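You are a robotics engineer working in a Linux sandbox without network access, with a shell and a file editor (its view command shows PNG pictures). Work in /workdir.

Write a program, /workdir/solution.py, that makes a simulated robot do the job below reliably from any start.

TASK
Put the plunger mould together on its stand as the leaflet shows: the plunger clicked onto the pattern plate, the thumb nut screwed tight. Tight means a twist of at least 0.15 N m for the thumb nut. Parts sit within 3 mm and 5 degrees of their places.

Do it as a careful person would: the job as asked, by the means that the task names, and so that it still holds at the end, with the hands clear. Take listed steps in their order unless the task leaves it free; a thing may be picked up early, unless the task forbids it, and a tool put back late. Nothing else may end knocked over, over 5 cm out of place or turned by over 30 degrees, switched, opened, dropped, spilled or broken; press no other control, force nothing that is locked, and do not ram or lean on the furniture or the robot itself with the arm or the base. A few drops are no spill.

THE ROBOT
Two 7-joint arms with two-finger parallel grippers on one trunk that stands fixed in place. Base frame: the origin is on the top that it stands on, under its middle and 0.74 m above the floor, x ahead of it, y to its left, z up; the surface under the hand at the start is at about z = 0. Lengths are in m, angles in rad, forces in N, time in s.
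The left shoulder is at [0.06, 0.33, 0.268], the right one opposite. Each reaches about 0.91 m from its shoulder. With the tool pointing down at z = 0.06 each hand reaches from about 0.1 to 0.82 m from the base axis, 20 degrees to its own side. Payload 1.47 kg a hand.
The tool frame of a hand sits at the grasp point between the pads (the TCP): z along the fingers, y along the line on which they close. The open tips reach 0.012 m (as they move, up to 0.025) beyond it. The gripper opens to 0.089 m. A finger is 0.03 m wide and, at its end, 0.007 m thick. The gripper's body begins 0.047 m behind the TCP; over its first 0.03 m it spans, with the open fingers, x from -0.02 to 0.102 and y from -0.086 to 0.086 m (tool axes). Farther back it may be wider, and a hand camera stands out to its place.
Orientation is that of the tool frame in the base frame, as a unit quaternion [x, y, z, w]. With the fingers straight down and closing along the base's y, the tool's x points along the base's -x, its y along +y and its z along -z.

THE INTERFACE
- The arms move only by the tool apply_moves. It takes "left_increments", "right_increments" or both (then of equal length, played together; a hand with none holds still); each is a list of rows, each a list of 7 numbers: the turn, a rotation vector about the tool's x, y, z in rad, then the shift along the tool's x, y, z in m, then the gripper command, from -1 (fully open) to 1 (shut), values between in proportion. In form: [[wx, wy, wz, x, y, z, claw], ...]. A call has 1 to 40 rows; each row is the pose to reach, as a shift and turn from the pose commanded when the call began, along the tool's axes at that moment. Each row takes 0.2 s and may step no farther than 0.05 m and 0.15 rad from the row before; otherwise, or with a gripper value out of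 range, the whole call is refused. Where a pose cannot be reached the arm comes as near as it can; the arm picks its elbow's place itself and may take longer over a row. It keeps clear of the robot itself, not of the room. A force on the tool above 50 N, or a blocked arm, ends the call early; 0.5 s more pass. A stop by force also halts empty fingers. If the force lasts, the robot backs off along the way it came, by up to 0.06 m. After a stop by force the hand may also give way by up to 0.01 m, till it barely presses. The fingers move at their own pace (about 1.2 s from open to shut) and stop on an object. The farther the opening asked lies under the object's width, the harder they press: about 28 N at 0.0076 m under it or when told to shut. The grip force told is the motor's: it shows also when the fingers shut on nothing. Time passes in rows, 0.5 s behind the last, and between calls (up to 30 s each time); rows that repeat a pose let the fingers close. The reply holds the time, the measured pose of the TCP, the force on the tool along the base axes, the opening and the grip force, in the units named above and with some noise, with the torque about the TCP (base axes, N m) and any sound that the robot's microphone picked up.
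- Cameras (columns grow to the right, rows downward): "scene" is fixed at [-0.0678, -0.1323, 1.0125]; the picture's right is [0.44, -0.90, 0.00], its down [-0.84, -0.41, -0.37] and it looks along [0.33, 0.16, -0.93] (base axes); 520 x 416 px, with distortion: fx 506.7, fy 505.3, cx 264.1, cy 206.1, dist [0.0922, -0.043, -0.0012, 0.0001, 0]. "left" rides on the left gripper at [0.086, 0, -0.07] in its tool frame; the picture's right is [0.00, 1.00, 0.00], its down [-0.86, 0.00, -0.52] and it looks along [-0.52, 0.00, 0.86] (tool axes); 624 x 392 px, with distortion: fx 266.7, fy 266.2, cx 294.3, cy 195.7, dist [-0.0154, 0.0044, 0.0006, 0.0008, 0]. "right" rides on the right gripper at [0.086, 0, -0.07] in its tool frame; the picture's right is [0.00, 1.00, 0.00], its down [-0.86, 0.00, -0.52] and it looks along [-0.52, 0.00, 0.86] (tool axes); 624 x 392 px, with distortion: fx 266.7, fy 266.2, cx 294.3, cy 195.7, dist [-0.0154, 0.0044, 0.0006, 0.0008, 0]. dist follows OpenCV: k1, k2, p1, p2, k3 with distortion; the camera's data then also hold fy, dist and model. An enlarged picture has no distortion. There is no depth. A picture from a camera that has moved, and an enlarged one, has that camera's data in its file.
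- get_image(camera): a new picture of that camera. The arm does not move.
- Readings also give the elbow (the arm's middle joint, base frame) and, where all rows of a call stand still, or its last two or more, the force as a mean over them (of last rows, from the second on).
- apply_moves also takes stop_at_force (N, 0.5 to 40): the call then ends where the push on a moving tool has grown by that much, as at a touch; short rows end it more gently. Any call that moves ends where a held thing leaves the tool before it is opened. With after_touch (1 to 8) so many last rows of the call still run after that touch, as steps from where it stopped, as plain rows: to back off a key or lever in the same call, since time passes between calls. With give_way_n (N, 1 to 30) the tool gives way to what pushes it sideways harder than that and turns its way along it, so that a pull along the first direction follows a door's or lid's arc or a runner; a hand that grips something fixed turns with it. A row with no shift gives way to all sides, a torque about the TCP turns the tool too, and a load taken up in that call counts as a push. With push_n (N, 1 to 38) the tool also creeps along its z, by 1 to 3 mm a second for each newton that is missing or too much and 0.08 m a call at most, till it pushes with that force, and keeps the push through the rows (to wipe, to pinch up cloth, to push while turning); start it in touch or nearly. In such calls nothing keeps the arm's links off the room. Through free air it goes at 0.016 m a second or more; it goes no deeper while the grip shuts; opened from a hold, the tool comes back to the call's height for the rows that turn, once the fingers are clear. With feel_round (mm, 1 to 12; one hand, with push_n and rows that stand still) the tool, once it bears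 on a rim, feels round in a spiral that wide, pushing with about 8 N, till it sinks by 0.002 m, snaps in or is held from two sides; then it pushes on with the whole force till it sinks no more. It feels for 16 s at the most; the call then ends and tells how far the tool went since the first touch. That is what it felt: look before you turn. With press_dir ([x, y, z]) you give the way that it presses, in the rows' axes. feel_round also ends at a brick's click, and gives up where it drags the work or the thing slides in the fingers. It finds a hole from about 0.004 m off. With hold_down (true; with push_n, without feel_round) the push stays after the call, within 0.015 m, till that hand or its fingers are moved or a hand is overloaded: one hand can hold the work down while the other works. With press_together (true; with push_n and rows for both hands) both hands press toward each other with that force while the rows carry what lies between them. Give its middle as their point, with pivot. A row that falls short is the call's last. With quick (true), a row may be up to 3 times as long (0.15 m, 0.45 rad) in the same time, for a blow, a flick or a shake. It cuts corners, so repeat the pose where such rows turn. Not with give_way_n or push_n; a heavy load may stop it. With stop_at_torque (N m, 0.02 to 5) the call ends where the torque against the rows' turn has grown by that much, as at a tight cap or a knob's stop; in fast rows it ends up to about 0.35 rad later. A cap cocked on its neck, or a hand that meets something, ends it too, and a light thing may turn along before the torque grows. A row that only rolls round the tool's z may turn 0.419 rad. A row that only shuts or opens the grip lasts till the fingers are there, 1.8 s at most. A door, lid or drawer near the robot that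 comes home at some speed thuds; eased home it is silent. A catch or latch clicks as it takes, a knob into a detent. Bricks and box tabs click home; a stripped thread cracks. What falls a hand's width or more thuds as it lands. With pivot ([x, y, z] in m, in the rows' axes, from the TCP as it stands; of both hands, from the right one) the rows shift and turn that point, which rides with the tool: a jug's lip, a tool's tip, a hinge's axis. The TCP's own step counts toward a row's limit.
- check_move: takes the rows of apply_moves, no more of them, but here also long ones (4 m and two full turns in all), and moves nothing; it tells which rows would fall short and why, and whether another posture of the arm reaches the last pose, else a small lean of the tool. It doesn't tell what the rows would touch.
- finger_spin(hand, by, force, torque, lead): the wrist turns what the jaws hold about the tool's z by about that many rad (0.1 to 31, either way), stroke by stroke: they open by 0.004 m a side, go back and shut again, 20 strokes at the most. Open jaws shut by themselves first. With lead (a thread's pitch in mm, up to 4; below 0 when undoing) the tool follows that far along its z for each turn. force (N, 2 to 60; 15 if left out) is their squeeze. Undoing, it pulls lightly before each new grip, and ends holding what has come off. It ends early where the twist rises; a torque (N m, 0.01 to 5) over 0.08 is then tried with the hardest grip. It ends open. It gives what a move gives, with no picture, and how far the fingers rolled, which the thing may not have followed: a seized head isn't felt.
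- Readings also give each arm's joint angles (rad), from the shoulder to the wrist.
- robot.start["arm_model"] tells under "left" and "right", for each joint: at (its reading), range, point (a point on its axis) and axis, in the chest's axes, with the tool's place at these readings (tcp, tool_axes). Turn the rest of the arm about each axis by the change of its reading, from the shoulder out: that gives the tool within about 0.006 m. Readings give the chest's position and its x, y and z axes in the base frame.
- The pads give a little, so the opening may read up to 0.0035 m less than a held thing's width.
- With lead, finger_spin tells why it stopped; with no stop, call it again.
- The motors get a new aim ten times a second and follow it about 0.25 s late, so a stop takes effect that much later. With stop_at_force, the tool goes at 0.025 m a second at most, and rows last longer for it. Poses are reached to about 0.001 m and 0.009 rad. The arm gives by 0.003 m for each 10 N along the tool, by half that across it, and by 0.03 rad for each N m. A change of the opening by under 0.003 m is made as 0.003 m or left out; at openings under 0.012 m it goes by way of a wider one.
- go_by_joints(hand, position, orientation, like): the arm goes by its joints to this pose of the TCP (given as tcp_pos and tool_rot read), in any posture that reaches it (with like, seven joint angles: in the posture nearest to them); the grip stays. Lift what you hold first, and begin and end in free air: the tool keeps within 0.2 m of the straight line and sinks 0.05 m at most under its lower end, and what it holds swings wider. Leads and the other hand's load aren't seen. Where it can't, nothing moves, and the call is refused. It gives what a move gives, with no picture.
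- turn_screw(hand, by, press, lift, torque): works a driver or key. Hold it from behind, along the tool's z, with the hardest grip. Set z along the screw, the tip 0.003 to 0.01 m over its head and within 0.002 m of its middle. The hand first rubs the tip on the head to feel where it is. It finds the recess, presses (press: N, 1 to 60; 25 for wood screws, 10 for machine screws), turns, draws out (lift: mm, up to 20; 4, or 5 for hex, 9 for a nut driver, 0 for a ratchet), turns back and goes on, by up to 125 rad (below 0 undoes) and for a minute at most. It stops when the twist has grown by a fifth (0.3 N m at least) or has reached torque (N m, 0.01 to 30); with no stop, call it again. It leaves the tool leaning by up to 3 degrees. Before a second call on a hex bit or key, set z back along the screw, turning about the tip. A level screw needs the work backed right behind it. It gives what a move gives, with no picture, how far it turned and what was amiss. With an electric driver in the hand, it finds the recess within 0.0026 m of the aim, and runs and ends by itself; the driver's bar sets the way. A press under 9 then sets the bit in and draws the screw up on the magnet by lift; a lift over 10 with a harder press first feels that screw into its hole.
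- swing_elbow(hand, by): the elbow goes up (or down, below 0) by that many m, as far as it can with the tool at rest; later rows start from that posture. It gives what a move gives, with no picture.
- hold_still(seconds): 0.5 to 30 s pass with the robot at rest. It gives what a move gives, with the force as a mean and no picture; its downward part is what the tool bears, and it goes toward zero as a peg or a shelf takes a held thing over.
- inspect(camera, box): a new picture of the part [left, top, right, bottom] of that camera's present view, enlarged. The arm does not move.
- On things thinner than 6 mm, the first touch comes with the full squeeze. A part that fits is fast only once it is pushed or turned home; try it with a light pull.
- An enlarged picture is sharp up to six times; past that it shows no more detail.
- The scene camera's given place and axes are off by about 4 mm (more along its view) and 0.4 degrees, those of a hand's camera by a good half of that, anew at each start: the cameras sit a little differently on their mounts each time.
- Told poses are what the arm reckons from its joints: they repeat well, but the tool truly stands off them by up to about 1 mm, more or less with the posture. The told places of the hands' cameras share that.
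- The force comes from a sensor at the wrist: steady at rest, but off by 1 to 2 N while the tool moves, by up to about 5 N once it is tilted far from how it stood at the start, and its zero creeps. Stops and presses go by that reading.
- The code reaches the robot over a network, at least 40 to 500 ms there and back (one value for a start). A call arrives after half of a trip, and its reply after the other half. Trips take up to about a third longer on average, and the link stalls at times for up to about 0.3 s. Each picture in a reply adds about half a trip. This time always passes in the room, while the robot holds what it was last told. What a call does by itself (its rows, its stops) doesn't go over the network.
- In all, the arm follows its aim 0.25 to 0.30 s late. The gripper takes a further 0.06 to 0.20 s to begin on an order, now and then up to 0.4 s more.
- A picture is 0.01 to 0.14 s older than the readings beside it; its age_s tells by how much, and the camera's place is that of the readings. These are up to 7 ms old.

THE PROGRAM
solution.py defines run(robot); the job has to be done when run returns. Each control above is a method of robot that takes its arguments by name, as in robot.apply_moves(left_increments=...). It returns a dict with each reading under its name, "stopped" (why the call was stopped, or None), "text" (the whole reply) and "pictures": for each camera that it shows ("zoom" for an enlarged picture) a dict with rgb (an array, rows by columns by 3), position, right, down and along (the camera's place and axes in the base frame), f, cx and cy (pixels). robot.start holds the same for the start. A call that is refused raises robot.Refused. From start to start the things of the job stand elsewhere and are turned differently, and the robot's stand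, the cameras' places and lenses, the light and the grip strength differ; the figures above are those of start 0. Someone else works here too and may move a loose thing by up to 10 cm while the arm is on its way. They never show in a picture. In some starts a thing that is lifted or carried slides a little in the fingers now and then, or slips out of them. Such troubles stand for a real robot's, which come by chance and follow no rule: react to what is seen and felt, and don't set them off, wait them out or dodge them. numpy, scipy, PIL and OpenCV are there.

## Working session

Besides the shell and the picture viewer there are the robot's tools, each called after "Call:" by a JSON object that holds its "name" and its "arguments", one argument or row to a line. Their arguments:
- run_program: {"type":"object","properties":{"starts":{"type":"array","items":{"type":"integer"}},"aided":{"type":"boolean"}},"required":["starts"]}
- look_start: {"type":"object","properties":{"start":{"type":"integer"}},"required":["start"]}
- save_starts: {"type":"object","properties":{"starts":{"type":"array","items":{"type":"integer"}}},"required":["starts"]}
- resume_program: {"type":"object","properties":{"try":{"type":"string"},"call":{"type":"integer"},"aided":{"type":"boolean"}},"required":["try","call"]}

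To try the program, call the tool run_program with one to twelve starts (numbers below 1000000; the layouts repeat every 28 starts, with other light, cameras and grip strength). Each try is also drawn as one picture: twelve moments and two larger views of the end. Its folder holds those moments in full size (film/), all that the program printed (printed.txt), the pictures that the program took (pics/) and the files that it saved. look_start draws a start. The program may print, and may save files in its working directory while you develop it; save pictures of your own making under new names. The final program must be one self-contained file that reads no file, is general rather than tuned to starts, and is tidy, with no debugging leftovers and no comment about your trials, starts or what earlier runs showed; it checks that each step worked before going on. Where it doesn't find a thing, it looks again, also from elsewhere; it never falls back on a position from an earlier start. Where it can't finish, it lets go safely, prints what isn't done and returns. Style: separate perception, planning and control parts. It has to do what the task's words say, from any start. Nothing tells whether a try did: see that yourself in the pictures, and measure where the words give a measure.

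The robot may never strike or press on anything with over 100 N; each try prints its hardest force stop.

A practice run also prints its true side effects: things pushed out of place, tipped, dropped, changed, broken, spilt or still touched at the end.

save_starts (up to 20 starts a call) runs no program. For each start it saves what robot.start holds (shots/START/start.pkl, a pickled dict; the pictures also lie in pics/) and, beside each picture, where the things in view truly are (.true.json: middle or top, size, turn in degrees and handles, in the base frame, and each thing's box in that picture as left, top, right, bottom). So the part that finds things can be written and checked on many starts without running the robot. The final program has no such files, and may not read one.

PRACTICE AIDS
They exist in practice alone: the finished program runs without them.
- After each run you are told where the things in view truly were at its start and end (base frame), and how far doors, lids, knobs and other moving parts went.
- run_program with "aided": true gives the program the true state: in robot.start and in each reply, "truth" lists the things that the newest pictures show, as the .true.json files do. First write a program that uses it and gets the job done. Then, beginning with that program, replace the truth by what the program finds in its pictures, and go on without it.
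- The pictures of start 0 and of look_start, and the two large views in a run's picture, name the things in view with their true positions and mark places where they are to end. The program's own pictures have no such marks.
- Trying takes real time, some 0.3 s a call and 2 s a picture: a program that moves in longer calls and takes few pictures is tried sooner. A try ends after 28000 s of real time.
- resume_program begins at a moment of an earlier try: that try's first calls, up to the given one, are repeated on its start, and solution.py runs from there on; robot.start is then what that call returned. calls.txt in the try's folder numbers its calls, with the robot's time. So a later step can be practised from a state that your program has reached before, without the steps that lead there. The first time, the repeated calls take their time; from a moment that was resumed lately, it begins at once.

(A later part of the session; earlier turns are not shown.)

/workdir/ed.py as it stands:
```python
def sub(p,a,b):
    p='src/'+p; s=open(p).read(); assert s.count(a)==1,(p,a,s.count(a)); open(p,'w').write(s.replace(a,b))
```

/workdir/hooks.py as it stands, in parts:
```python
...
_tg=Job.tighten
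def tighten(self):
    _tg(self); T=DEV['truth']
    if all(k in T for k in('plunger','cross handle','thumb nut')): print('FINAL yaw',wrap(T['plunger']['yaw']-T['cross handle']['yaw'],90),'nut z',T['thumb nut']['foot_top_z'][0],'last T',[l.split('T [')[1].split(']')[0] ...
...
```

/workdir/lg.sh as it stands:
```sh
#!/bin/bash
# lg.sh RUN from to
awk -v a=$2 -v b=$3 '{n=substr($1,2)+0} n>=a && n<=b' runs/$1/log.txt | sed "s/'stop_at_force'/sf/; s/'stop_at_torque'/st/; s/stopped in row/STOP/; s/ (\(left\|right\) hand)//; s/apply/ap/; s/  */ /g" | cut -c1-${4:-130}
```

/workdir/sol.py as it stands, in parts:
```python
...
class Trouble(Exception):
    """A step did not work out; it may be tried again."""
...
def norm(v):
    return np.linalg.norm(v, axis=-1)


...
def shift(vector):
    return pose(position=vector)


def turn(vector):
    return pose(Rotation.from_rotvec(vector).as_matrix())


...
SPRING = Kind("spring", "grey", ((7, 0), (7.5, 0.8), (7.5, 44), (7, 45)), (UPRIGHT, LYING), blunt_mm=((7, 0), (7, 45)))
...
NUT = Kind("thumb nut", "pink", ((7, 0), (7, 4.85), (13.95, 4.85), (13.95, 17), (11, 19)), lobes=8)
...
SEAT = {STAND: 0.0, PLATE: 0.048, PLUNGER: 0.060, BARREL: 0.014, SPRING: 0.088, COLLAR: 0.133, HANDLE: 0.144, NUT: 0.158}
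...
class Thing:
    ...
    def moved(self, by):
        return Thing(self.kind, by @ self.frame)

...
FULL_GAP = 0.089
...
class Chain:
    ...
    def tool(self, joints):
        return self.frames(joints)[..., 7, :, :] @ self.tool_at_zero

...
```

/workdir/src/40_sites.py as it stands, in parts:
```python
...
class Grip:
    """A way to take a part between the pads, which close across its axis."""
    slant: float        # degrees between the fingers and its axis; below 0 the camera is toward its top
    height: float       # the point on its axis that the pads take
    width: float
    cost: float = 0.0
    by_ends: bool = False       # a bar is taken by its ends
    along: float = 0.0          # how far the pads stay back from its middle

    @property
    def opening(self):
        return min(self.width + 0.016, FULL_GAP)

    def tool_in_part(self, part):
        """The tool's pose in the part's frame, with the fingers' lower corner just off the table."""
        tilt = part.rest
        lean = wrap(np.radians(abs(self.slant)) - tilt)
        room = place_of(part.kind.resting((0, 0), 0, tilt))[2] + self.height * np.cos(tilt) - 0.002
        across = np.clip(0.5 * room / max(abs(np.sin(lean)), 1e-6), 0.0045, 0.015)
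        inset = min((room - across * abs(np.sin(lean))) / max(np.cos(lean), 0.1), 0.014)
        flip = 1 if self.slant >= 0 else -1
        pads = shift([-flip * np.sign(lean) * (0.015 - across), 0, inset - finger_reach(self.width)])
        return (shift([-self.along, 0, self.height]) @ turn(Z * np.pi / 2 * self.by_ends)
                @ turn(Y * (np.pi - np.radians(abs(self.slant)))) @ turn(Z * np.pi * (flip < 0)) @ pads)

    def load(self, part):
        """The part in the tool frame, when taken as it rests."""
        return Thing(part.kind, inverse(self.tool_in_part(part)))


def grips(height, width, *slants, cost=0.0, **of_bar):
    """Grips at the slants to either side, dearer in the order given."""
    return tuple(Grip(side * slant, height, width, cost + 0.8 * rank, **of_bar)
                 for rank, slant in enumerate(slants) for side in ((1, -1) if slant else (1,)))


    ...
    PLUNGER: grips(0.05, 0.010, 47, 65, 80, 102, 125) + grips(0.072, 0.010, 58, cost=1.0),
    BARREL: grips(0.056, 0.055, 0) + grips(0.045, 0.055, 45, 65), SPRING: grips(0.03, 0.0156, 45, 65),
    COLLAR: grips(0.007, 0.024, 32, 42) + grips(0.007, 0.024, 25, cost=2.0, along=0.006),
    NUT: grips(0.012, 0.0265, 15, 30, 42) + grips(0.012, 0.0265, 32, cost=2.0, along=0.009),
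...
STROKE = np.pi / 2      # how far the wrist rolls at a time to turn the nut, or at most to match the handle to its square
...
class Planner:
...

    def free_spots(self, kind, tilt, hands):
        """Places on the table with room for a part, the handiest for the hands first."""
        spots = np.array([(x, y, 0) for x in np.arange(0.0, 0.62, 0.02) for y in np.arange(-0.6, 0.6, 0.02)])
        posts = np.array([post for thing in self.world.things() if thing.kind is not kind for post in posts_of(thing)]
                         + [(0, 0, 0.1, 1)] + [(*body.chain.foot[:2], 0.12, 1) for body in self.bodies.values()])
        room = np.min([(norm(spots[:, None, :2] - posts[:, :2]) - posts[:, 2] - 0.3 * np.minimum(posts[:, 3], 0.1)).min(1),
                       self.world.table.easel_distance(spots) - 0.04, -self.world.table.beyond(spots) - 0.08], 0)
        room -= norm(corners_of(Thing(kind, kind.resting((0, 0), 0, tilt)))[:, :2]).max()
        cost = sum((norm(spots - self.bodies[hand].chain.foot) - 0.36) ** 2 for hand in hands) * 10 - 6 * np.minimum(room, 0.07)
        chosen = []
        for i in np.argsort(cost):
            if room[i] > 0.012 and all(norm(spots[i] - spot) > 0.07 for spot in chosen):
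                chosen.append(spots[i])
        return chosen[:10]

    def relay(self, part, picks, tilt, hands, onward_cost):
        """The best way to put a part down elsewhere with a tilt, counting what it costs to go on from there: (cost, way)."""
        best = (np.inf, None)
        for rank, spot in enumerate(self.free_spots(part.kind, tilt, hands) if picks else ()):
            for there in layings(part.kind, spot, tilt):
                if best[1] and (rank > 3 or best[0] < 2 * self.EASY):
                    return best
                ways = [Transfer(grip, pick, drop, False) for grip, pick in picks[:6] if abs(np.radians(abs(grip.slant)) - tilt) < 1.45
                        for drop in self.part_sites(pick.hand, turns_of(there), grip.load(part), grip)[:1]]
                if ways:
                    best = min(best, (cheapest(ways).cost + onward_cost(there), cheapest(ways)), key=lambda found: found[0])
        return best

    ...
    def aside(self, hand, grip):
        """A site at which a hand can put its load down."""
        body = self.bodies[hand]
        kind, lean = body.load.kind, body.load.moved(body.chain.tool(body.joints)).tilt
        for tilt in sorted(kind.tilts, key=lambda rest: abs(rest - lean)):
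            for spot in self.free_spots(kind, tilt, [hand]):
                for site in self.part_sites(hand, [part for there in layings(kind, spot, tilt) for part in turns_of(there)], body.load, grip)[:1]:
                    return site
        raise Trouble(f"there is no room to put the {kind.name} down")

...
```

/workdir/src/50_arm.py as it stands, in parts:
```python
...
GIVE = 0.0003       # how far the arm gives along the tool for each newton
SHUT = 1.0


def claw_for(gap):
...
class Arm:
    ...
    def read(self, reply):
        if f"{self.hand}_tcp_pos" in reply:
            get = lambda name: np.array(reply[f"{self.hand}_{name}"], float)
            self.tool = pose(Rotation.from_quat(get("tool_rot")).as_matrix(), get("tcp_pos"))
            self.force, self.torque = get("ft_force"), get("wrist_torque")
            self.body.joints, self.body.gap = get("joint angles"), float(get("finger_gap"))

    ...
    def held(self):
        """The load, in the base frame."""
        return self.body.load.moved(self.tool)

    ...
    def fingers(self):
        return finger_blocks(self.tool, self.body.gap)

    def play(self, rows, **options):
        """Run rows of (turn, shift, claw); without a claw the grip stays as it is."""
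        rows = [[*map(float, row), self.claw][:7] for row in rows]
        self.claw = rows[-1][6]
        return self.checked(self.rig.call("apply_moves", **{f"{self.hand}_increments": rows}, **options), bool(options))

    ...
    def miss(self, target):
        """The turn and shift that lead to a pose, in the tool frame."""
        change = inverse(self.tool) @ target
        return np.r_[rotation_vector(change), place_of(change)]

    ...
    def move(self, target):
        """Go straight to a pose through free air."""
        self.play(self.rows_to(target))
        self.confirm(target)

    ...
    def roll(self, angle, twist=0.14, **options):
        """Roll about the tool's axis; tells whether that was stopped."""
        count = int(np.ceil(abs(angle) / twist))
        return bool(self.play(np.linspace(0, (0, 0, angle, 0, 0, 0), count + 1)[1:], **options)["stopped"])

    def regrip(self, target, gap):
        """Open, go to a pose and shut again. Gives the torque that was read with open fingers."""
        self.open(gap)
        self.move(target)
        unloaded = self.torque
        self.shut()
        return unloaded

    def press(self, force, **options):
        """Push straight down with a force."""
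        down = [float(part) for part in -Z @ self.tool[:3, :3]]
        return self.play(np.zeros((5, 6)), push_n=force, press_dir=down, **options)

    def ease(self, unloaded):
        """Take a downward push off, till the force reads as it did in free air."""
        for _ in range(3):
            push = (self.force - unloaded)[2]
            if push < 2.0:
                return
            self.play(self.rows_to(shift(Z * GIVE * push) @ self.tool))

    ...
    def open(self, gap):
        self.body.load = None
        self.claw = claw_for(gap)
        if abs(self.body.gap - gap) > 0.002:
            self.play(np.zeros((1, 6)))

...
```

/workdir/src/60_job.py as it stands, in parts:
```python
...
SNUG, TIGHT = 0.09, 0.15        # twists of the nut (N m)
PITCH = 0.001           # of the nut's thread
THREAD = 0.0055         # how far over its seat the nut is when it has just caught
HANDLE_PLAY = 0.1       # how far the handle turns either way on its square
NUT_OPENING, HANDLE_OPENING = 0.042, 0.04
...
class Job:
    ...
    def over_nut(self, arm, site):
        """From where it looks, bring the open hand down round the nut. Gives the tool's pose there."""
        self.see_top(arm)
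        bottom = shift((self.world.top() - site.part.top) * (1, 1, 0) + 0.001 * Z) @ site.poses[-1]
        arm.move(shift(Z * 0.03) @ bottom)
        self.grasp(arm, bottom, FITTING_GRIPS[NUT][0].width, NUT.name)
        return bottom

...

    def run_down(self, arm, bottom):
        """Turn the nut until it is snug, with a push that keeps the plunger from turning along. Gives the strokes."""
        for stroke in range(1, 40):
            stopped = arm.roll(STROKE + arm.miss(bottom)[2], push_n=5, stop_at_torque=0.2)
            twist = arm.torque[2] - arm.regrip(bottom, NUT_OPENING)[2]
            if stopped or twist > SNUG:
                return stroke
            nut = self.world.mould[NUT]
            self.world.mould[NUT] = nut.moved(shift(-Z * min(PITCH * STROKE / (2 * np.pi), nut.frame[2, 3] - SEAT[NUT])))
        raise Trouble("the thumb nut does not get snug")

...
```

```bash
cd /workdir; cat > e1.py <<'E'
from ed import sub
import re
s=open('src/60_job.py').read()
a=s.index("    def run_down(self"); b=s.index("    def tighten(self")
s=s[:a]+'''    def run_down(self, arm, bottom, push=0):
        """Turn the nut until it is snug; a push keeps the plunger from turning along. Gives the number of strokes."""
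        for stroke in range(1, 40):
            force = arm.force
            if push:
                arm.press(push, rows=2)
            arm.roll(STROKE + arm.miss(bottom)[2], FAST_ROLL, **({"push_n": push} if push else {}))
            torque = arm.torque[2]
            if push:
                arm.ease(force)
            if torque - arm.regrip(bottom, NUT_OPENING)[2] > SNUG:
                return stroke
            nut = self.world.mould[NUT]
            self.world.mould[NUT] = nut.moved(shift(-Z * min(PITCH * STROKE / (2 * np.pi), nut.frame[2, 3] - SEAT[NUT])))
        raise Trouble("the thumb nut does not get snug")

    @staticmethod
    def square_up(arm, bottom):
        """Undo the snug nut until the plunger turns with it, and bring the plunger back into the handle's play."""
        for _ in range(3):
            arm.regrip(bottom @ turn(Z * STROKE), NUT_OPENING)
            arm.roll(-STROKE, FAST_ROLL)
        arm.roll(HANDLE_PLAY / 2)

    @staticmethod
    def wrench(arm, bottom):
        """Turn the snug nut on in small steps until it takes a twist well over the one asked."""
        most = 0.0
        for enough in TIGHT * np.array([2.3, 2.3, 2.1, 1.8, 1.5, 1.3]):
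            unloaded, twist = arm.regrip(bottom, NUT_OPENING)[2], 0.0
            for _ in range(32):
                arm.roll(0.05 if most > TIGHT else 0.2, FAST_ROLL)
                twist = arm.torque[2] - unloaded
                most = max(most, twist)
                if twist > enough:
                    return
                if abs(arm.miss(bottom)[2]) > STROKE:
                    break
        raise Trouble("the thumb nut does not get tight")

    def screw(self, arm, bottom):
        """Screw the nut tight, with the handle true on its square."""
        self.run_down(arm, bottom)
        for _ in range(3):
            self.square_up(arm, bottom)
            if self.run_down(arm, bottom, push=15) <= 5:
                break
        self.wrench(arm, bottom)

'''+s[b:]
s=s.replace("unloaded, twist = arm.regrip(bottom, NUT_OPENING)[2], 0.0","unloaded = arm.regrip(bottom, NUT_OPENING)[2]")
s=s.replace("HANDLE_PLAY = 0.1       #","HANDLE_PLAY = 0.12      #")
s=s.replace("* (1, 1, 0) + 0.001 * Z) @ site.poses[-1]","* (1, 1, 0) + 0.004 * Z) @ site.poses[-1]")
open('src/60_job.py','w').write(s)
sub('50_arm.py',"SHUT = 1.0\n","SHUT = 1.0\nFAST_ROLL = 0.41    # the most that a row rolls the wrist\n")
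sub('50_arm.py',"count = int(np.ceil(abs(angle) / twist))","count = max(int(np.ceil(abs(angle) / twist)), 1)")
sub('50_arm.py','''        """Open, go to a pose and shut again. Gives the torque that was read with open fingers."""
        self.open(gap)
        self.move(target)
''','''        """Open, roll to a pose and shut again. Gives the torque that was read with open fingers."""
        self.open(gap)
        self.roll(self.miss(target)[2], FAST_ROLL)
        if norm(self.miss(target)[3:]) > 0.001:
            self.move(target)
''')
sub('50_arm.py',"def press(self, force, **options):","def press(self, force, rows=5, **options):")
sub('50_arm.py',"np.zeros((5, 6)), push_n","np.zeros((rows, 6)), push_n")
sub('40_sites.py',"    along: float = 0.0          # how far the pads stay back from its middle\n","    along: float = 0.0          # how far the pads stay back from its middle\n    spare: float = 0.016        # how much wider than it the fingers open\n")
sub('40_sites.py',"min(self.width + 0.016, FULL_GAP)","min(self.width + self.spare, FULL_GAP)")
sub('40_sites.py',"cost=0.0, **of_bar):","cost=0.0, **details):")
sub('40_sites.py',"rank, **of_bar)","rank, **details)")
sub('40_sites.py',"SPRING: grips(0.03, 0.0156, 45, 65),","\n    SPRING: grips(0.03, 0.0156, 45, 65) + grips(0.03, 0.0156, 35, 55, 90, cost=2.5, spare=0.008),")
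sub('40_sites.py',"45, 65), \n","45, 65),\n")
sub('40_sites.py','''    def free_spots(self, kind, tilt, hands):
        """Places on the table with room for a part, the handiest for the hands first."""
''','''    def free_spots(self, part, tilt, hands):
        """Places on the table with room for a part, the nearest and handiest for the hands first."""
        kind = part.kind
''')
sub('40_sites.py',"        chosen = []\n","        cost += 0.5 * norm(spots - part.middle)\n        chosen = []\n")
sub('40_sites.py',"self.free_spots(part.kind, tilt, hands)","self.free_spots(part, tilt, hands)")
sub('40_sites.py','''        kind, lean = body.load.kind, body.load.moved(body.chain.tool(body.joints)).tilt
        for tilt in sorted(kind.tilts, key=lambda rest: abs(rest - lean)):
            for spot in self.free_spots(kind, tilt, [hand]):''','''        kind, held = body.load.kind, body.load.moved(body.chain.tool(body.joints))
        for tilt in sorted(kind.tilts, key=lambda rest: abs(rest - held.tilt)):
            for spot in self.free_spots(held, tilt, [hand]):''')
E
python e1.py; python build.py hooks.py; export OMP_NUM_THREADS=1 OPENBLAS_NUM_THREADS=1; (timeout 500 python t_plan.py 2 3 10 4 14 > o1.txt &  timeout 500 python t_plan.py 18 19 22 21 > o2.txt; wait); cat o1.txt o2.txt
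```

```text
2:* platR30(0.4,0.2;w2/4) >R25(2.9,0.8;w2/4) >R0(0.6,0.1;2/2) plunR47(1.2,2.4;3/4) >R0(0.6,0.2;2/2) barrR30(0.2,0.3;2/3) spriL0(0.2,0.6;w2/2) collL0(0.2,0.3;2/2) handL0(0.2,0.4;2/3) nutL0(0.2,0.3;3/2) holdL75d(0.7,0.3;w2/w2,2) 45s
3: platL0(0.2,3.8;2/2) plunL47(1.5,2.5;4/w4) >R0(0.2,1.8;w2/w4) barrR30(0.4,0.7;w2/w2) spriL35(1.6,1.3;w2/w3) >R0(0.3,1.2;w2/2) collL0(1.5,0.9;2/w2) handR0(0.3,0.7;w2/w3) nutL32(4.1,1.6;2/w3) >R0(0.2,0.3;w2/3) holdL75d(0.7,0.8;2/w2,2) 41s
10: platR22(3.1,0.1;w2/3) plunL58(1.4,2.7;w2/w4) >R0(0.2,0.2;w2/w2) barrR30(0.2,0.3;3/w2) spriR0(0.4,0.1;2/2) collL12(0.3,0.4;w3/2) handR0(0.8,0.2;2/w2) nutR0(0.1,0.1;3/3) holdR75d(0.4,1.0;w2/w2,2) 32s
4: platL22(1.4,0.1;2/2) plunL47(1.3,2.3;3/4) >L0(0.3,0.2;2/w2) barrL30(0.1,0.2;3/2) spriL15(0.2,0.1;w2/2) collL0(0.3,0.1;3/w4) handL-20(2.8,0.3;w3/4) >L0(0.4,0.4;3/3) nutR0(0.4,0.7;2/w2) holdL75d(0.4,0.7;2/w2,2) 31s
14: platL0(0.1,0.2;2/w2) plunR47(1.2,2.5;2/w2) >L0(0.2,0.2;w2/w2) barrL30(0.1,0.3;3/w2) spriL15(0.2,0.1;w2/w2) collL0(0.1,0.1;2/w3) handR-40(2.8,0.3;2/w2) >L0(0.2,0.3;w4/w3) nutR15(1.6,0.2;2/w2) >L0(0.3,0.4;w2/w3) holdR75d(0.7,1.1;w2/w2,2) 45s
18: platR12(1.5,0.2;w3/w2) plunR80(1.3,0.5;3/4) >R58(0.4,2.6;2/2) >R0(0.3,0.2;2/2) barrL30(1.0,0.3;w4/w2) spriL0(0.1,0.4;2/2) collL0(0.9,0.2;w2/2) handR0(1.2,0.2;2/w2) nutL32(2.9,1.7;w2/2) >L0(0.2,0.4;2/w2) holdL75d(0.7,0.3;w2/w2,2) 35s
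19: platR12(1.2,0.2;w2/w2) plunL47(1.3,2.5;w2/3) >R0(0.2,0.4;w2/w2) barrR30(0.1,0.3;3/2) spriR30(3.5,0.1;w4/4) collR0(0.1,0.1;2/w3) handR0(0.4,0.3;3/w2) nutR0(0.5,0.3;3/w2) holdL75d(0.6,2.2;w2/w2,2) 28s
22: platL12(0.1,0.3;2/w2) plunL58(0.5,2.6;2/2) >L0(0.2,0.3;2/w2) barrL30(0.1,0.3;3/w2) spriR15(0.3,1.7;w2/w2) collL0(0.3,0.4;w2/w2) handR-40(3.6,0.3;w3/2) >L0(0.4,1.0;w2/w3) nutL0(0.3,0.8;3/w2) holdL75d(0.4,2.1;w2/w2,2) 39s
21: STANDr20(0.7)[0.04 0.   0.  ] platL22(1.1,0.8;2/2) plunL47(8.6,2.5;3/2) >L0(0.3,2.2;3/2) barrR30(3.2,0.3;w2/4) spriL-15(2.5,1.0;w2/2) collL22(1.7,0.3;w2/2) handL0(0.2,1.4;2/2) nutL0(3.4,1.1;3/3) holdR75d(0.8,1.2;2/w4,2) 86s
```

Call:
{"name": "run_program", "arguments": {
  "starts": [56,57,58,59,60,61,63,64,66,67,68,69],
  "aided": true
}}

```text
start 56: the program ran to its end; ended at 781 s after 498 calls; force stops 0; side effects: none; picture: runs/039_start56/film.png
truly, at the start (base frame, m): mould stand middle [0.204, -0.061, 0.026], turned -71.0 degrees; mould barrel middle [0.435, 0.006, 0.037], turned -175.0 degrees; coil spring middle [0.371, -0.149, 0.023], turned -141.0 degrees; spring collar middle [0.251, -0.164, 0.005], turned 29.0 degrees; cross handle middle [0.221, -0.277, 0.007], turned -170.0 degrees; plunger middle [0.146, 0.2, 0.014], turned -114.0 degrees; thumb nut middle [0.37, 0.041, 0.01], turned 131.0 degrees; leaflet middle [0.606, 0.039, 0.133], turned -93.0 degrees; peg block middle [0.33, -0.21, 0.014], turned -90.0 degrees
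truly, at the end (base frame, m): mould stand middle [0.204, -0.061, 0.026], turned -71.0 degrees; mould barrel middle [0.205, -0.061, 0.051], turned -100.0 degrees; coil spring middle [0.205, -0.061, 0.111], turned 174.0 degrees; spring collar middle [0.205, -0.061, 0.138], turned 30.0 degrees; cross handle middle [0.206, -0.062, 0.151], turned 49.0 degrees; plunger middle [0.205, -0.061, 0.115], turned 47.0 degrees; thumb nut middle [0.205, -0.061, 0.167], turned -170.0 degrees; peg block middle [0.33, -0.21, 0.014], turned -90.0 degrees; leaflet middle [0.606, 0.039, 0.133], turned -93.0 degrees
A step went wrong: the right arm finds no way to the plunger.
A step went wrong: the fingers missed the thumb nut.
FINAL yaw -2.0 nut z 0.158 last T ['24.', '22.', '22.', '21.', '36.']
The mould is put together and the thumb nut is tight.
calls 498 t 780.6 cpu 75

start 57: the program ran to its end; ended at 740 s after 455 calls; force stops 0; side effects: none; picture: runs/039_start57/film.png
truly, at the start (base frame, m): mould stand middle [0.162, -0.123, 0.026], turned 55.0 degrees; pattern plate middle [0.279, -0.031, 0.01], turned 156.0 degrees; mould barrel middle [0.337, -0.124, 0.037], turned 50.0 degrees; coil spring middle [0.122, -0.024, 0.023], turned -155.0 degrees; spring collar middle [0.17, -0.236, 0.005], turned 60.0 degrees; cross handle middle [0.238, -0.348, 0.007], turned -108.0 degrees; plunger middle [0.123, 0.141, 0.014], turned 148.0 degrees; thumb nut middle [0.061, -0.137, 0.01], turned -133.0 degrees; leaflet middle [0.564, -0.053, 0.133], turned -96.0 degrees; sealed corn starch tub middle [0.6, -0.6, 0.064], turned -90.0 degrees; peg block middle [0.28, -0.26, 0.014], turned -90.0 degrees
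truly, at the end (base frame, m): mould stand middle [0.162, -0.123, 0.026], turned 55.0 degrees; pattern plate middle [0.161, -0.123, 0.058], turned 141.0 degrees; mould barrel middle [0.276, -0.131, 0.028], turned 72.0 degrees; coil spring middle [0.122, -0.024, 0.023], turned -155.0 degrees; spring collar middle [0.17, -0.236, 0.005], turned 60.0 degrees; cross handle middle [0.238, -0.348, 0.007], turned -108.0 degrees; plunger middle [0.161, -0.123, 0.115], turned -55.0 degrees; thumb nut middle [0.061, -0.137, 0.01], turned -133.0 degrees; leaflet middle [0.564, -0.053, 0.133], turned -96.0 degrees; sealed corn starch tub middle [0.6, -0.6, 0.064], turned -90.0 degrees; peg block middle [0.28, -0.26, 0.014], turned -90.0 degrees
A step went wrong: the barrel slipped out of the fingers.
A step went wrong: no hand can take the barrel.
A step went wrong: no hand can take the barrel.
A step went wrong: no hand can take the barrel.
A step went wrong: no hand can take the barrel.
A step went wrong: no hand can take the barrel.
A step went wrong: no hand can take the barrel.
A step went wrong: no hand can take the barrel.
A step went wrong: no hand can take the barrel.
A step went wrong: no hand can take the barrel.
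A step went wrong: no hand can take the barrel.
A step went wrong: no hand can take the barrel.
A step went wrong: no hand can take the barrel.
A step went wrong: no hand can take the barrel.
A step went wrong: no hand can take the barrel.
A step went wrong: no hand can take the barrel.
Not done: the barrel is not on the mould; the spring is not on the mould; the collar is not on the mould; the handle is not on the mould; the thumb nut is not on the mould; the thumb nut is not tight.
calls 455 t 739.9 cpu 74

start 58: the program ran to its end; ended at 978 s after 610 calls; force stops 0; side effects: none; picture: runs/039_start58/film.png
truly, at the start (base frame, m): mould stand middle [0.219, 0.075, 0.026], turned 52.0 degrees; pattern plate middle [0.162, 0.304, 0.01], turned -93.0 degrees; mould barrel middle [0.15, 0.207, 0.037], turned -61.0 degrees; coil spring middle [0.194, -0.106, 0.023], turned 95.0 degrees; spring collar middle [0.23, -0.149, 0.005], turned -8.0 degrees; cross handle middle [0.252, -0.263, 0.007], turned -102.0 degrees; plunger middle [0.285, 0.259, 0.014], turned -157.0 degrees; thumb nut middle [0.352, -0.033, 0.01], turned -2.0 degrees; leaflet middle [0.551, -0.066, 0.133], turned -71.0 degrees; peg block middle [0.28, -0.06, 0.014], turned -90.0 degrees
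truly, at the end (base frame, m): mould stand middle [0.219, 0.075, 0.026], turned 52.0 degrees; mould barrel middle [0.218, 0.074, 0.051], turned -27.0 degrees; coil spring middle [0.217, 0.075, 0.111], turned 44.0 degrees; spring collar middle [0.218, 0.075, 0.138], turned 2.0 degrees; cross handle middle [0.218, 0.075, 0.151], turned -166.0 degrees; plunger middle [0.217, 0.075, 0.115], turned 102.0 degrees; thumb nut middle [0.414, -0.009, 0.01], turned -134.0 degrees; leaflet middle [0.551, -0.066, 0.133], turned -71.0 degrees; peg block middle [0.28, -0.06, 0.014], turned -90.0 degrees
A step went wrong: the thumb nut slipped out of the fingers.
A step went wrong: the thumb nut is not in sight.
A step went wrong: the thumb nut is not in sight.
A step went wrong: the thumb nut is not in sight.
A step went wrong: no hand can take the thumb nut.
A step went wrong: no hand can take the thumb nut.
A step went wrong: no hand can take the thumb nut.
A step went wrong: no hand can take the thumb nut.
A step went wrong: no hand can take the thumb nut.
A step went wrong: no hand can take the thumb nut.
A step went wrong: no hand can take the thumb nut.
A step went wrong: no hand can take the thumb nut.
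A step went wrong: no hand can take the thumb nut.
A step went wrong: no hand can take the thumb nut.
A step went wrong: no hand can take the thumb nut.
A step went wrong: no hand can take the thumb nut.
Not done: the thumb nut is not on the mould; the thumb nut is not tight.
calls 610 t 977.5 cpu 126

start 59: the program ran to its end; ended at 811 s after 572 calls; force stops 0; side effects: none; picture: runs/039_start59/film.png
truly, at the start (base frame, m): mould stand middle [0.095, 0.065, 0.026], turned -49.0 degrees; pattern plate middle [0.465, 0.365, 0.01], turned 132.0 degrees; mould barrel middle [0.399, 0.276, 0.037], turned -113.0 degrees; coil spring middle [0.267, 0.164, 0.008], turned -62.0 degrees; spring collar middle [0.483, 0.232, 0.005], turned 24.0 degrees; cross handle middle [0.317, 0.231, 0.007], turned -57.0 degrees; plunger middle [0.278, 0.38, 0.014], turned -80.0 degrees; leaflet middle [0.553, 0.088, 0.133], turned -131.0 degrees; peg block middle [0.212, 0.155, 0.014], turned -155.0 degrees
truly, at the end (base frame, m): mould stand middle [0.094, 0.065, 0.026], turned -49.0 degrees; mould barrel middle [0.094, 0.064, 0.051], turned 68.0 degrees; coil spring middle [0.094, 0.064, 0.111], turned -153.0 degrees; spring collar middle [0.093, 0.064, 0.138], turned -44.0 degrees; cross handle middle [0.093, 0.064, 0.151], turned 15.0 degrees; thumb nut middle [0.094, 0.064, 0.167], turned -39.0 degrees; leaflet middle [0.553, 0.088, 0.133], turned -131.0 degrees; peg block middle [0.212, 0.155, 0.014], turned -155.0 degrees
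A step went wrong: no hand can take the spring.
A step went wrong: no hand can take the spring.
FINAL yaw 0.0 nut z 0.158 last T ['20.', '18.', '21.', '29.', '31.']
The mould is put together and the thumb nut is tight.
calls 572 t 811.3 cpu 83

start 60: the program ran to its end; ended at 763 s after 501 calls; force stops 0; side effects: none; picture: runs/039_start60/film.png
truly, at the start (base frame, m): mould stand middle [0.27, -0.169, 0.026], turned 11.0 degrees; pattern plate middle [0.125, 0.003, 0.01], turned -36.0 degrees; mould barrel middle [0.421, -0.259, 0.037], turned -119.0 degrees; coil spring middle [0.232, -0.301, 0.023], turned -38.0 degrees; spring collar middle [0.282, -0.083, 0.005], turned 47.0 degrees; cross handle middle [0.184, -0.322, 0.007], turned -101.0 degrees; plunger middle [0.437, -0.028, 0.014], turned 19.0 degrees; thumb nut middle [0.4, -0.336, 0.01], turned 105.0 degrees; leaflet middle [0.618, -0.211, 0.133], turned -86.0 degrees; peg block middle [0.33, -0.31, 0.014], turned -90.0 degrees; sealed corn starch tub middle [0.65, -0.65, 0.064], turned -90.0 degrees
truly, at the end (base frame, m): mould stand middle [0.27, -0.169, 0.026], turned 11.0 degrees; pattern plate middle [0.27, -0.17, 0.058], turned -110.0 degrees; mould barrel middle [0.27, -0.169, 0.051], turned 50.0 degrees; coil spring middle [0.27, -0.169, 0.111], turned 37.0 degrees; spring collar middle [0.27, -0.17, 0.138], turned 18.0 degrees; cross handle middle [0.27, -0.169, 0.151], turned -40.0 degrees; plunger middle [0.27, -0.17, 0.115], turned -41.0 degrees; thumb nut middle [0.27, -0.17, 0.167], turned -32.0 degrees; leaflet middle [0.618, -0.211, 0.133], turned -86.0 degrees; peg block middle [0.33, -0.31, 0.014], turned -90.0 degrees
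A step went wrong: the fingers missed the barrel.
FINAL yaw -1.0 nut z 0.158 last T ['24.', '25.', '27.', '34.', '43.']
The mould is put together and the thumb nut is tight.
calls 501 t 762.7 cpu 67

start 61: the program ran to its end; ended at 744 s after 462 calls; force stops 0; side effects: none; picture: runs/039_start61/film.png
truly, at the start (base frame, m): mould stand middle [0.272, -0.215, 0.026], turned 93.0 degrees; pattern plate middle [0.184, 0.014, 0.01], turned 106.0 degrees; mould barrel middle [0.423, -0.059, 0.037], turned -30.0 degrees; coil spring middle [0.135, -0.251, 0.023], turned -47.0 degrees; spring collar middle [0.176, -0.199, 0.005], turned 113.0 degrees; cross handle middle [0.312, -0.442, 0.007], turned 44.0 degrees; plunger middle [0.217, -0.083, 0.014], turned -117.0 degrees; thumb nut middle [0.229, -0.134, 0.01], turned -80.0 degrees; peg block middle [0.33, -0.31, 0.014], turned -90.0 degrees; leaflet middle [0.627, -0.129, 0.133], turned -99.0 degrees; sealed corn starch tub middle [0.65, -0.65, 0.064], turned -90.0 degrees
truly, at the end (base frame, m): mould stand middle [0.273, -0.215, 0.026], turned 93.0 degrees; pattern plate middle [0.274, -0.216, 0.058], turned 133.0 degrees; mould barrel middle [0.274, -0.216, 0.051], turned -75.0 degrees; coil spring middle [0.274, -0.217, 0.111], turned -77.0 degrees; spring collar middle [0.274, -0.216, 0.138], turned -157.0 degrees; cross handle middle [0.274, -0.216, 0.151], turned 44.0 degrees; plunger middle [0.274, -0.216, 0.115], turned -136.0 degrees; thumb nut middle [0.274, -0.216, 0.167], turned -7.0 degrees; leaflet middle [0.627, -0.129, 0.133], turned -99.0 degrees; peg block middle [0.33, -0.31, 0.014], turned -90.0 degrees; sealed corn starch tub middle [0.65,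 -0.65, 0.064], turned -90.0 degrees
FINAL yaw 0.0 nut z 0.158 last T ['21.', '25.', '22.', '20.', '35.']
The mould is put together and the thumb nut is tight.
calls 462 t 743.5 cpu 66

start 63: the program ran to its end; ended at 1029 s after 598 calls; force stops 0; side effects: none; picture: runs/039_start63/film.png
truly, at the start (base frame, m): mould stand middle [0.331, 0.15, 0.026], turned -53.0 degrees; pattern plate middle [0.327, -0.018, 0.01], turned 54.0 degrees; mould barrel middle [0.357, 0.286, 0.037], turned 73.0 degrees; coil spring middle [0.274, 0.28, 0.023], turned 20.0 degrees; spring collar middle [0.123, -0.058, 0.005], turned -75.0 degrees; cross handle middle [0.095, 0.115, 0.007], turned 116.0 degrees; plunger middle [0.488, 0.317, 0.014], turned 120.0 degrees; thumb nut middle [0.251, 0.109, 0.01], turned -77.0 degrees; leaflet middle [0.599, 0.034, 0.133], turned -133.0 degrees; peg block middle [0.226, 0.042, 0.014], turned -135.0 degrees
truly, at the end (base frame, m): mould stand middle [0.332, 0.15, 0.026], turned -53.0 degrees; mould barrel middle [0.333, 0.15, 0.051], turned 109.0 degrees; coil spring middle [0.332, 0.15, 0.111], turned -10.0 degrees; spring collar middle [0.333, 0.15, 0.138], turned -59.0 degrees; cross handle middle [0.333, 0.15, 0.151], turned -108.0 degrees; thumb nut middle [0.333, 0.15, 0.167], turned -76.0 degrees; leaflet middle [0.599, 0.034, 0.133], turned -133.0 degrees; peg block middle [0.226, 0.042, 0.014], turned -135.0 degrees
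A step went wrong: the barrel slipped out of the fingers.
A step went wrong: the fingers missed the handle.
A step went wrong: the left arm finds no way to the handle.
FINAL yaw -3.0 nut z 0.158 last T ['20.', '19.', '23.', '32.', '44.']
The mould is put together and the thumb nut is tight.
calls 598 t 1029.3 cpu 88

start 64: the program ran to its end; ended at 679 s after 477 calls; force stops 0; side effects: none; picture: runs/039_start64/film.png
truly, at the start (base frame, m): mould stand middle [0.427, 0.199, 0.026], turned -89.0 degrees; pattern plate middle [0.377, 0.309, 0.01], turned 80.0 degrees; mould barrel middle [0.256, 0.203, 0.037], turned 37.0 degrees; coil spring middle [0.294, 0.262, 0.023], turned 43.0 degrees; spring collar middle [0.134, 0.228, 0.005], turned 23.0 degrees; cross handle middle [0.259, 0.36, 0.007], turned -21.0 degrees; plunger middle [0.461, 0.431, 0.014], turned 41.0 degrees; thumb nut middle [0.167, 0.326, 0.01], turned -61.0 degrees; leaflet middle [0.53, 0.008, 0.133], turned -136.0 degrees; peg block middle [0.226, 0.113, 0.014], turned -135.0 degrees
truly, at the end (base frame, m): mould stand middle [0.427, 0.199, 0.026], turned -89.0 degrees; mould barrel middle [0.428, 0.2, 0.051], turned 81.0 degrees; coil spring middle [0.428, 0.199, 0.111], turned 43.0 degrees; spring collar middle [0.428, 0.199, 0.138], turned -7.0 degrees; cross handle middle [0.428, 0.198, 0.151], turned -144.0 degrees; plunger middle [0.428, 0.199, 0.115], turned -145.0 degrees; thumb nut middle [0.428, 0.199, 0.167], turned 151.0 degrees; leaflet middle [0.53, 0.008, 0.133], turned -136.0 degrees; peg block middle [0.226, 0.113, 0.014], turned -135.0 degrees
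FINAL yaw -1.0 nut z 0.158 last T ['20.', '20.', '21.', '20.', '36.']
The mould is put together and the thumb nut is tight.
calls 477 t 679.3 cpu 67

start 66: the program ran to its end; ended at 796 s after 452 calls; force stops 0; side effects: none; picture: runs/039_start66/film.png
truly, at the start (base frame, m): mould stand middle [0.188, 0.13, 0.026], turned 7.0 degrees; pattern plate middle [0.151, 0.267, 0.01], turned -70.0 degrees; mould barrel middle [0.414, 0.142, 0.037], turned 120.0 degrees; coil spring middle [0.212, -0.025, 0.023], turned -85.0 degrees; spring collar middle [0.127, -0.093, 0.005], turned -90.0 degrees; cross handle middle [0.422, -0.101, 0.007], turned 173.0 degrees; plunger middle [0.327, 0.298, 0.014], turned -94.0 degrees; thumb nut middle [0.213, 0.027, 0.01], turned 122.0 degrees; leaflet middle [0.583, 0.097, 0.133], turned -90.0 degrees; peg block middle [0.33, -0.06, 0.014], turned -90.0 degrees
truly, at the end (base frame, m): mould stand middle [0.188, 0.131, 0.026], turned 7.0 degrees; mould barrel middle [0.188, 0.13, 0.051], turned -43.0 degrees; spring collar middle [0.188, 0.131, 0.138], turned -88.0 degrees; cross handle middle [0.188, 0.13, 0.151], turned -138.0 degrees; plunger middle [0.188, 0.13, 0.115], turned -140.0 degrees; thumb nut middle [0.188, 0.13, 0.167], turned 86.0 degrees; leaflet middle [0.583, 0.097, 0.133], turned -90.0 degrees; peg block middle [0.33, -0.06, 0.014], turned -90.0 degrees
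FINAL yaw -2.0 nut z 0.158 last T ['23.', '28.', '24.', '26.', '40.']
The mould is put together and the thumb nut is tight.
calls 452 t 796.2 cpu 61

start 67: the program ran to its end; ended at 664 s after 445 calls; force stops 0; side effects: none; picture: runs/039_start67/film.png
truly, at the start (base frame, m): mould stand middle [0.193, -0.152, 0.026], turned 57.0 degrees; pattern plate middle [0.143, 0.245, 0.01], turned -49.0 degrees; mould barrel middle [0.409, 0.157, 0.037], turned 118.0 degrees; coil spring middle [0.373, -0.159, 0.023], turned -91.0 degrees; spring collar middle [0.288, 0.159, 0.005], turned -150.0 degrees; cross handle middle [0.402, 0.011, 0.007], turned 145.0 degrees; plunger middle [0.16, 0.018, 0.014], turned 105.0 degrees; thumb nut middle [0.347, -0.211, 0.01], turned 152.0 degrees; peg block middle [0.33, -0.11, 0.014], turned -90.0 degrees; leaflet middle [0.633, 0.037, 0.133], turned -87.0 degrees; sealed corn starch tub middle [0.65, -0.45, 0.064], turned -90.0 degrees
truly, at the end (base frame, m): mould stand middle [0.193, -0.152, 0.026], turned 57.0 degrees; pattern plate middle [0.192, -0.154, 0.058], turned -95.0 degrees; mould barrel middle [0.192, -0.153, 0.051], turned -167.0 degrees; coil spring middle [0.193, -0.154, 0.111], turned -16.0 degrees; spring collar middle [0.193, -0.153, 0.138], turned 165.0 degrees; cross handle middle [0.192, -0.154, 0.151], turned 16.0 degrees; plunger middle [0.192, -0.154, 0.115], turned -78.0 degrees; thumb nut middle [0.192, -0.154, 0.167], turned 142.0 degrees; peg block middle [0.33, -0.11, 0.014], turned -90.0 degrees; leaflet middle [0.633, 0.037, 0.133], turned -87.0 degrees
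FINAL yaw -4.0 nut z 0.158 last T ['33.', '24.', '25.', '27.', '35.']
The mould is put together and the thumb nut is tight.
calls 445 t 663.9 cpu 68

start 68: the program ran to its end; ended at 790 s after 485 calls; force stops 0; side effects: none; picture: runs/039_start68/film.png
truly, at the start (base frame, m): mould stand middle [0.238, -0.23, 0.026], turned 99.0 degrees; pattern plate middle [0.242, 0.034, 0.01], turned -90.0 degrees; mould barrel middle [0.35, 0.221, 0.037], turned 115.0 degrees; coil spring middle [0.18, 0.144, 0.023], turned -117.0 degrees; spring collar middle [0.225, 0.093, 0.005], turned -9.0 degrees; cross handle middle [0.364, -0.264, 0.007], turned -54.0 degrees; plunger middle [0.237, 0.27, 0.014], turned 90.0 degrees; thumb nut middle [0.243, -0.038, 0.01], turned -168.0 degrees; leaflet middle [0.56, -0.107, 0.133], turned -78.0 degrees; peg block middle [0.28, -0.11, 0.014], turned -90.0 degrees
truly, at the end (base frame, m): mould stand middle [0.238, -0.23, 0.026], turned 99.0 degrees; pattern plate middle [0.238, -0.229, 0.058], turned 123.0 degrees; mould barrel middle [0.238, -0.229, 0.051], turned 143.0 degrees; coil spring middle [0.239, -0.229, 0.111], turned -164.0 degrees; spring collar middle [0.238, -0.229, 0.138], turned -57.0 degrees; cross handle middle [0.238, -0.23, 0.151], turned -120.0 degrees; plunger middle [0.238, -0.229, 0.115], turned 150.0 degrees; thumb nut middle [0.238, -0.229, 0.167], turned -114.0 degrees; leaflet middle [0.56, -0.107, 0.133], turned -78.0 degrees; peg block middle [0.28, -0.11, 0.014], turned -90.0 degrees
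A step went wrong: the plunger slipped out of the fingers.
FINAL yaw 0.0 nut z 0.158 last T ['17.', '20.', '19.', '24.', '39.']
The mould is put together and the thumb nut is tight.
calls 485 t 789.9 cpu 71

start 69: the program ran to its end; ended at 902 s after 533 calls; force stops 0; side effects: none; picture: runs/039_start69/film.png
truly, at the start (base frame, m): mould stand middle [0.232, -0.022, 0.026], turned -71.0 degrees; pattern plate middle [0.345, -0.048, 0.01], turned 21.0 degrees; mould barrel middle [0.142, 0.192, 0.037], turned -115.0 degrees; coil spring middle [0.336, -0.274, 0.023], turned -24.0 degrees; spring collar middle [0.349, 0.079, 0.005], turned 16.0 degrees; cross handle middle [0.219, -0.319, 0.007], turned -168.0 degrees; plunger middle [0.281, 0.257, 0.014], turned -168.0 degrees; thumb nut middle [0.136, -0.029, 0.01], turned 89.0 degrees; leaflet middle [0.511, -0.056, 0.133], turned -89.0 degrees; peg block middle [0.28, -0.16, 0.014], turned -90.0 degrees
truly, at the end (base frame, m): mould stand middle [0.232, -0.022, 0.026], turned -71.0 degrees; mould barrel middle [0.232, -0.022, 0.051], turned -25.0 degrees; spring collar middle [0.232, -0.022, 0.138], turned 150.0 degrees; cross handle middle [0.232, -0.023, 0.151], turned -120.0 degrees; thumb nut middle [0.232, -0.022, 0.167], turned -100.0 degrees; leaflet middle [0.511, -0.056, 0.133], turned -89.0 degrees; peg block middle [0.28, -0.16, 0.014], turned -90.0 degrees
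A step went wrong: the fingers missed the collar.
FINAL yaw 0.0 nut z 0.158 last T ['20.', '18.', '22.', '20.', '38.']
The mould is put together and the thumb nut is tight.
calls 533 t 902.2 cpu 75
```

```bash
cd /workdir; for s in 57 58 63 68; do echo == $s; n=$(grep -m1 "slipped" runs/039_start$s/log.txt | sed 's/\[//; s/ .*//'); ./lg.sh 039_start$s $((n-7)) $n 175; grep "STOCK" runs/039_start$s/log.txt | sed 's/peg block[^;]*;//' | sed -n 2,7p | cut -c1-150; done
```

```text
== 57
[116 202] l go_by 0 p [ 300.9 -160.6 132.9] F [-0.4 0.2 0.3] T [-4. -4. -2.] g 70.7 dq 0.06
[118 203] resting barrel share 0.90 moved [ 0.4 1.1 -0.6] tilt 0.1 err [-0.9 -0.6 -0.6] truetilt 0
[119 205] l ap 3 p [ 333.2 -127.6 102.6] F [-0.5 0. 0.2] T [-2. -6. -1.] g 70.7
[120 208] l ap 11 {sf: 3.0} p [ 333.5 -126.9 61.3] F [-0.4 -0.1 0.4] T [ 0. -4. 0.] g 70.7
[121 210] l ap 1 p [ 333.3 -126.8 61.3] F [-0.2 0.1 0.4] T [-5. -6. -2.] g 54.7
[122 211] l ap 3 p [ 333.1 -126.7 102.5] F [-0.2 0.3 -0.4] T [-3. -3. -2.] g 54.7
[123 212] l ap 3 p [ 301.5 -159.9 132.3] F [0.6 0. 0.2] T [1. 5. 3.] g 43.5 STOP 3: the held thing left the tool; the commanded pose is now the measured one
[123 212] TROUBLE the barrel slipped out of the fingers
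[146 246] STOCK 
[167 280] STOCK 
[188 314] STOCK 
[210 346] STOCK 
[231 376] STOCK 
[253 411] STOCK 
== 58
[232 393] l go_by 0 p [357.7 -31.2 168.5] F [-0.2 -0.4 -0.1] T [ 5. -4. -1.] g 42.6 dq 0.03
[233 394] l go_by 0 p [357.3 -30.9 88.2] F [-0.5 -0.1 -0.4] T [ 2. -7. -1.] g 42.6 dq 0.02
[235 395] resting thumb nut share 0.95 moved [-0.6 -0.7 -0.2] tilt 0.1 err [ 0. 0.1 -0.7] truetilt 0
[235 395] colour thumb nut 0.93
[236 397] l ap 2 p [351.7 -32.9 66.5] F [-0.2 -0.4 0.1] T [ 5. -3. -1.] g 42.6
[237 399] l ap 10 {sf: 3.0} p [352.2 -33.1 27.2] F [-0.1 -0.1 -0.1] T [ 2. -2. -1.] g 42.6
[238 401] l ap 1 p [352.1 -33.1 27.3] F [-0.2 -0.1 0.2] T [ 2. -2. -1.] g 26.2
[239 402] l ap 2 p [352.6 -33.1 66.4] F [-0.2 -0.2 0. ] T [ 3. -4. -2.] g 0.0 STOP 2: the held thing left the tool; the commanded pose is now the measured one
[239 402] TROUBLE the thumb nut slipped out of the fingers
[264 437] STOCK thumb nut: err 999 true [414.  -9.  10.] tilt 180; 
[295 484] STOCK thumb nut: err 999 true [414.  -9.  10.] tilt 180; 
[324 530] STOCK thumb nut: err 999 true [414.  -9.  10.] tilt 180; 
[355 578] STOCK  tub: err 9 true [ 600. -400.   64.] tilt 0;
[378 611] STOCK 
[400 644] STOCK 
== 63
[119 223] l go_by 0 p [406.2 286.6 132.4] F [-0.2 -0.9 -1.5] T [12. 10. -6.] g 70.7 dq 0.01
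[121 224] resting barrel share 0.91 moved [ 0.8 0.3 -0.5] tilt 0.1 err [ 0.5 0.5 -0.5] truetilt 0
[122 226] l ap 3 p [361.5 286.1 102.8] F [ 0.1 -0.9 -1.2] T [11. 12. -6.] g 70.7
[123 230] l ap 11 {sf: 3.0} p [361.6 286.8 61.9] F [ 0.1 -0.7 -1.2] T [ 8. 11. -5.] g 70.7
[124 232] l ap 1 p [361.7 286.8 62.2] F [-0.1 -0.7 -0.7] T [10. 8. -6.] g 54.9
[125 233] l ap 3 p [361.4 286.8 102.1] F [-0.2 -0.9 -1. ] T [12. 7. -7.] g 54.9
[126 234] l ap 3 p [365.2 286.6 104.6] F [-0.1 -0.6 -1.3] T [ 7. 10. -4.] g 18.7 STOP 1: the held thing left the tool; the commanded pose is now the measured one
[126 234] TROUBLE the barrel slipped out of the fingers
[150 275] STOCK 
[263 482] STOCK 
[385 697] STOCK 
== 68
[47 91] l go_by 0 p [290.5 345.4 88.3] F [-0.8 1.8 2. ] T [ 4. -21. 22.] g 26.0 dq 0.01
[49 93] resting plunger share 0.92 moved [-2. -0.1 -0. ] tilt 101.8 err [-0.4 -0.4 -0.1] truetilt 102
[49 93] colour plunger 0.92
[50 95] l ap 5 p [237.6 271.6 68.5] F [-0.6 1.4 1.9] T [ 7. -18. 18.] g 26.0
[51 98] l ap 10 {sf: 3.0} p [238.7 271.1 28.7] F [-0.5 1.6 2.2] T [ 8. -19. 18.] g 26.0
[52 100] l ap 1 p [238.8 271.2 28.7] F [-0.7 1.6 2.1] T [ 6. -21. 21.] g 10.1
[53 101] l ap 2 p [237.7 271.1 68.8] F [-0.8 1.2 1.7] T [ 11. -21. 18.] g 10.1
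[54 103] l ap 5 p [289. 345.2 88.4] F [-0.7 1.9 2.2] T [ 5. -22. 23.] g 0.0 STOP 5: the held thing left the tool; the commanded pose is now the measured one
[54 103] TROUBLE the plunger slipped out of the fingers
[79 142] STOCK 
```

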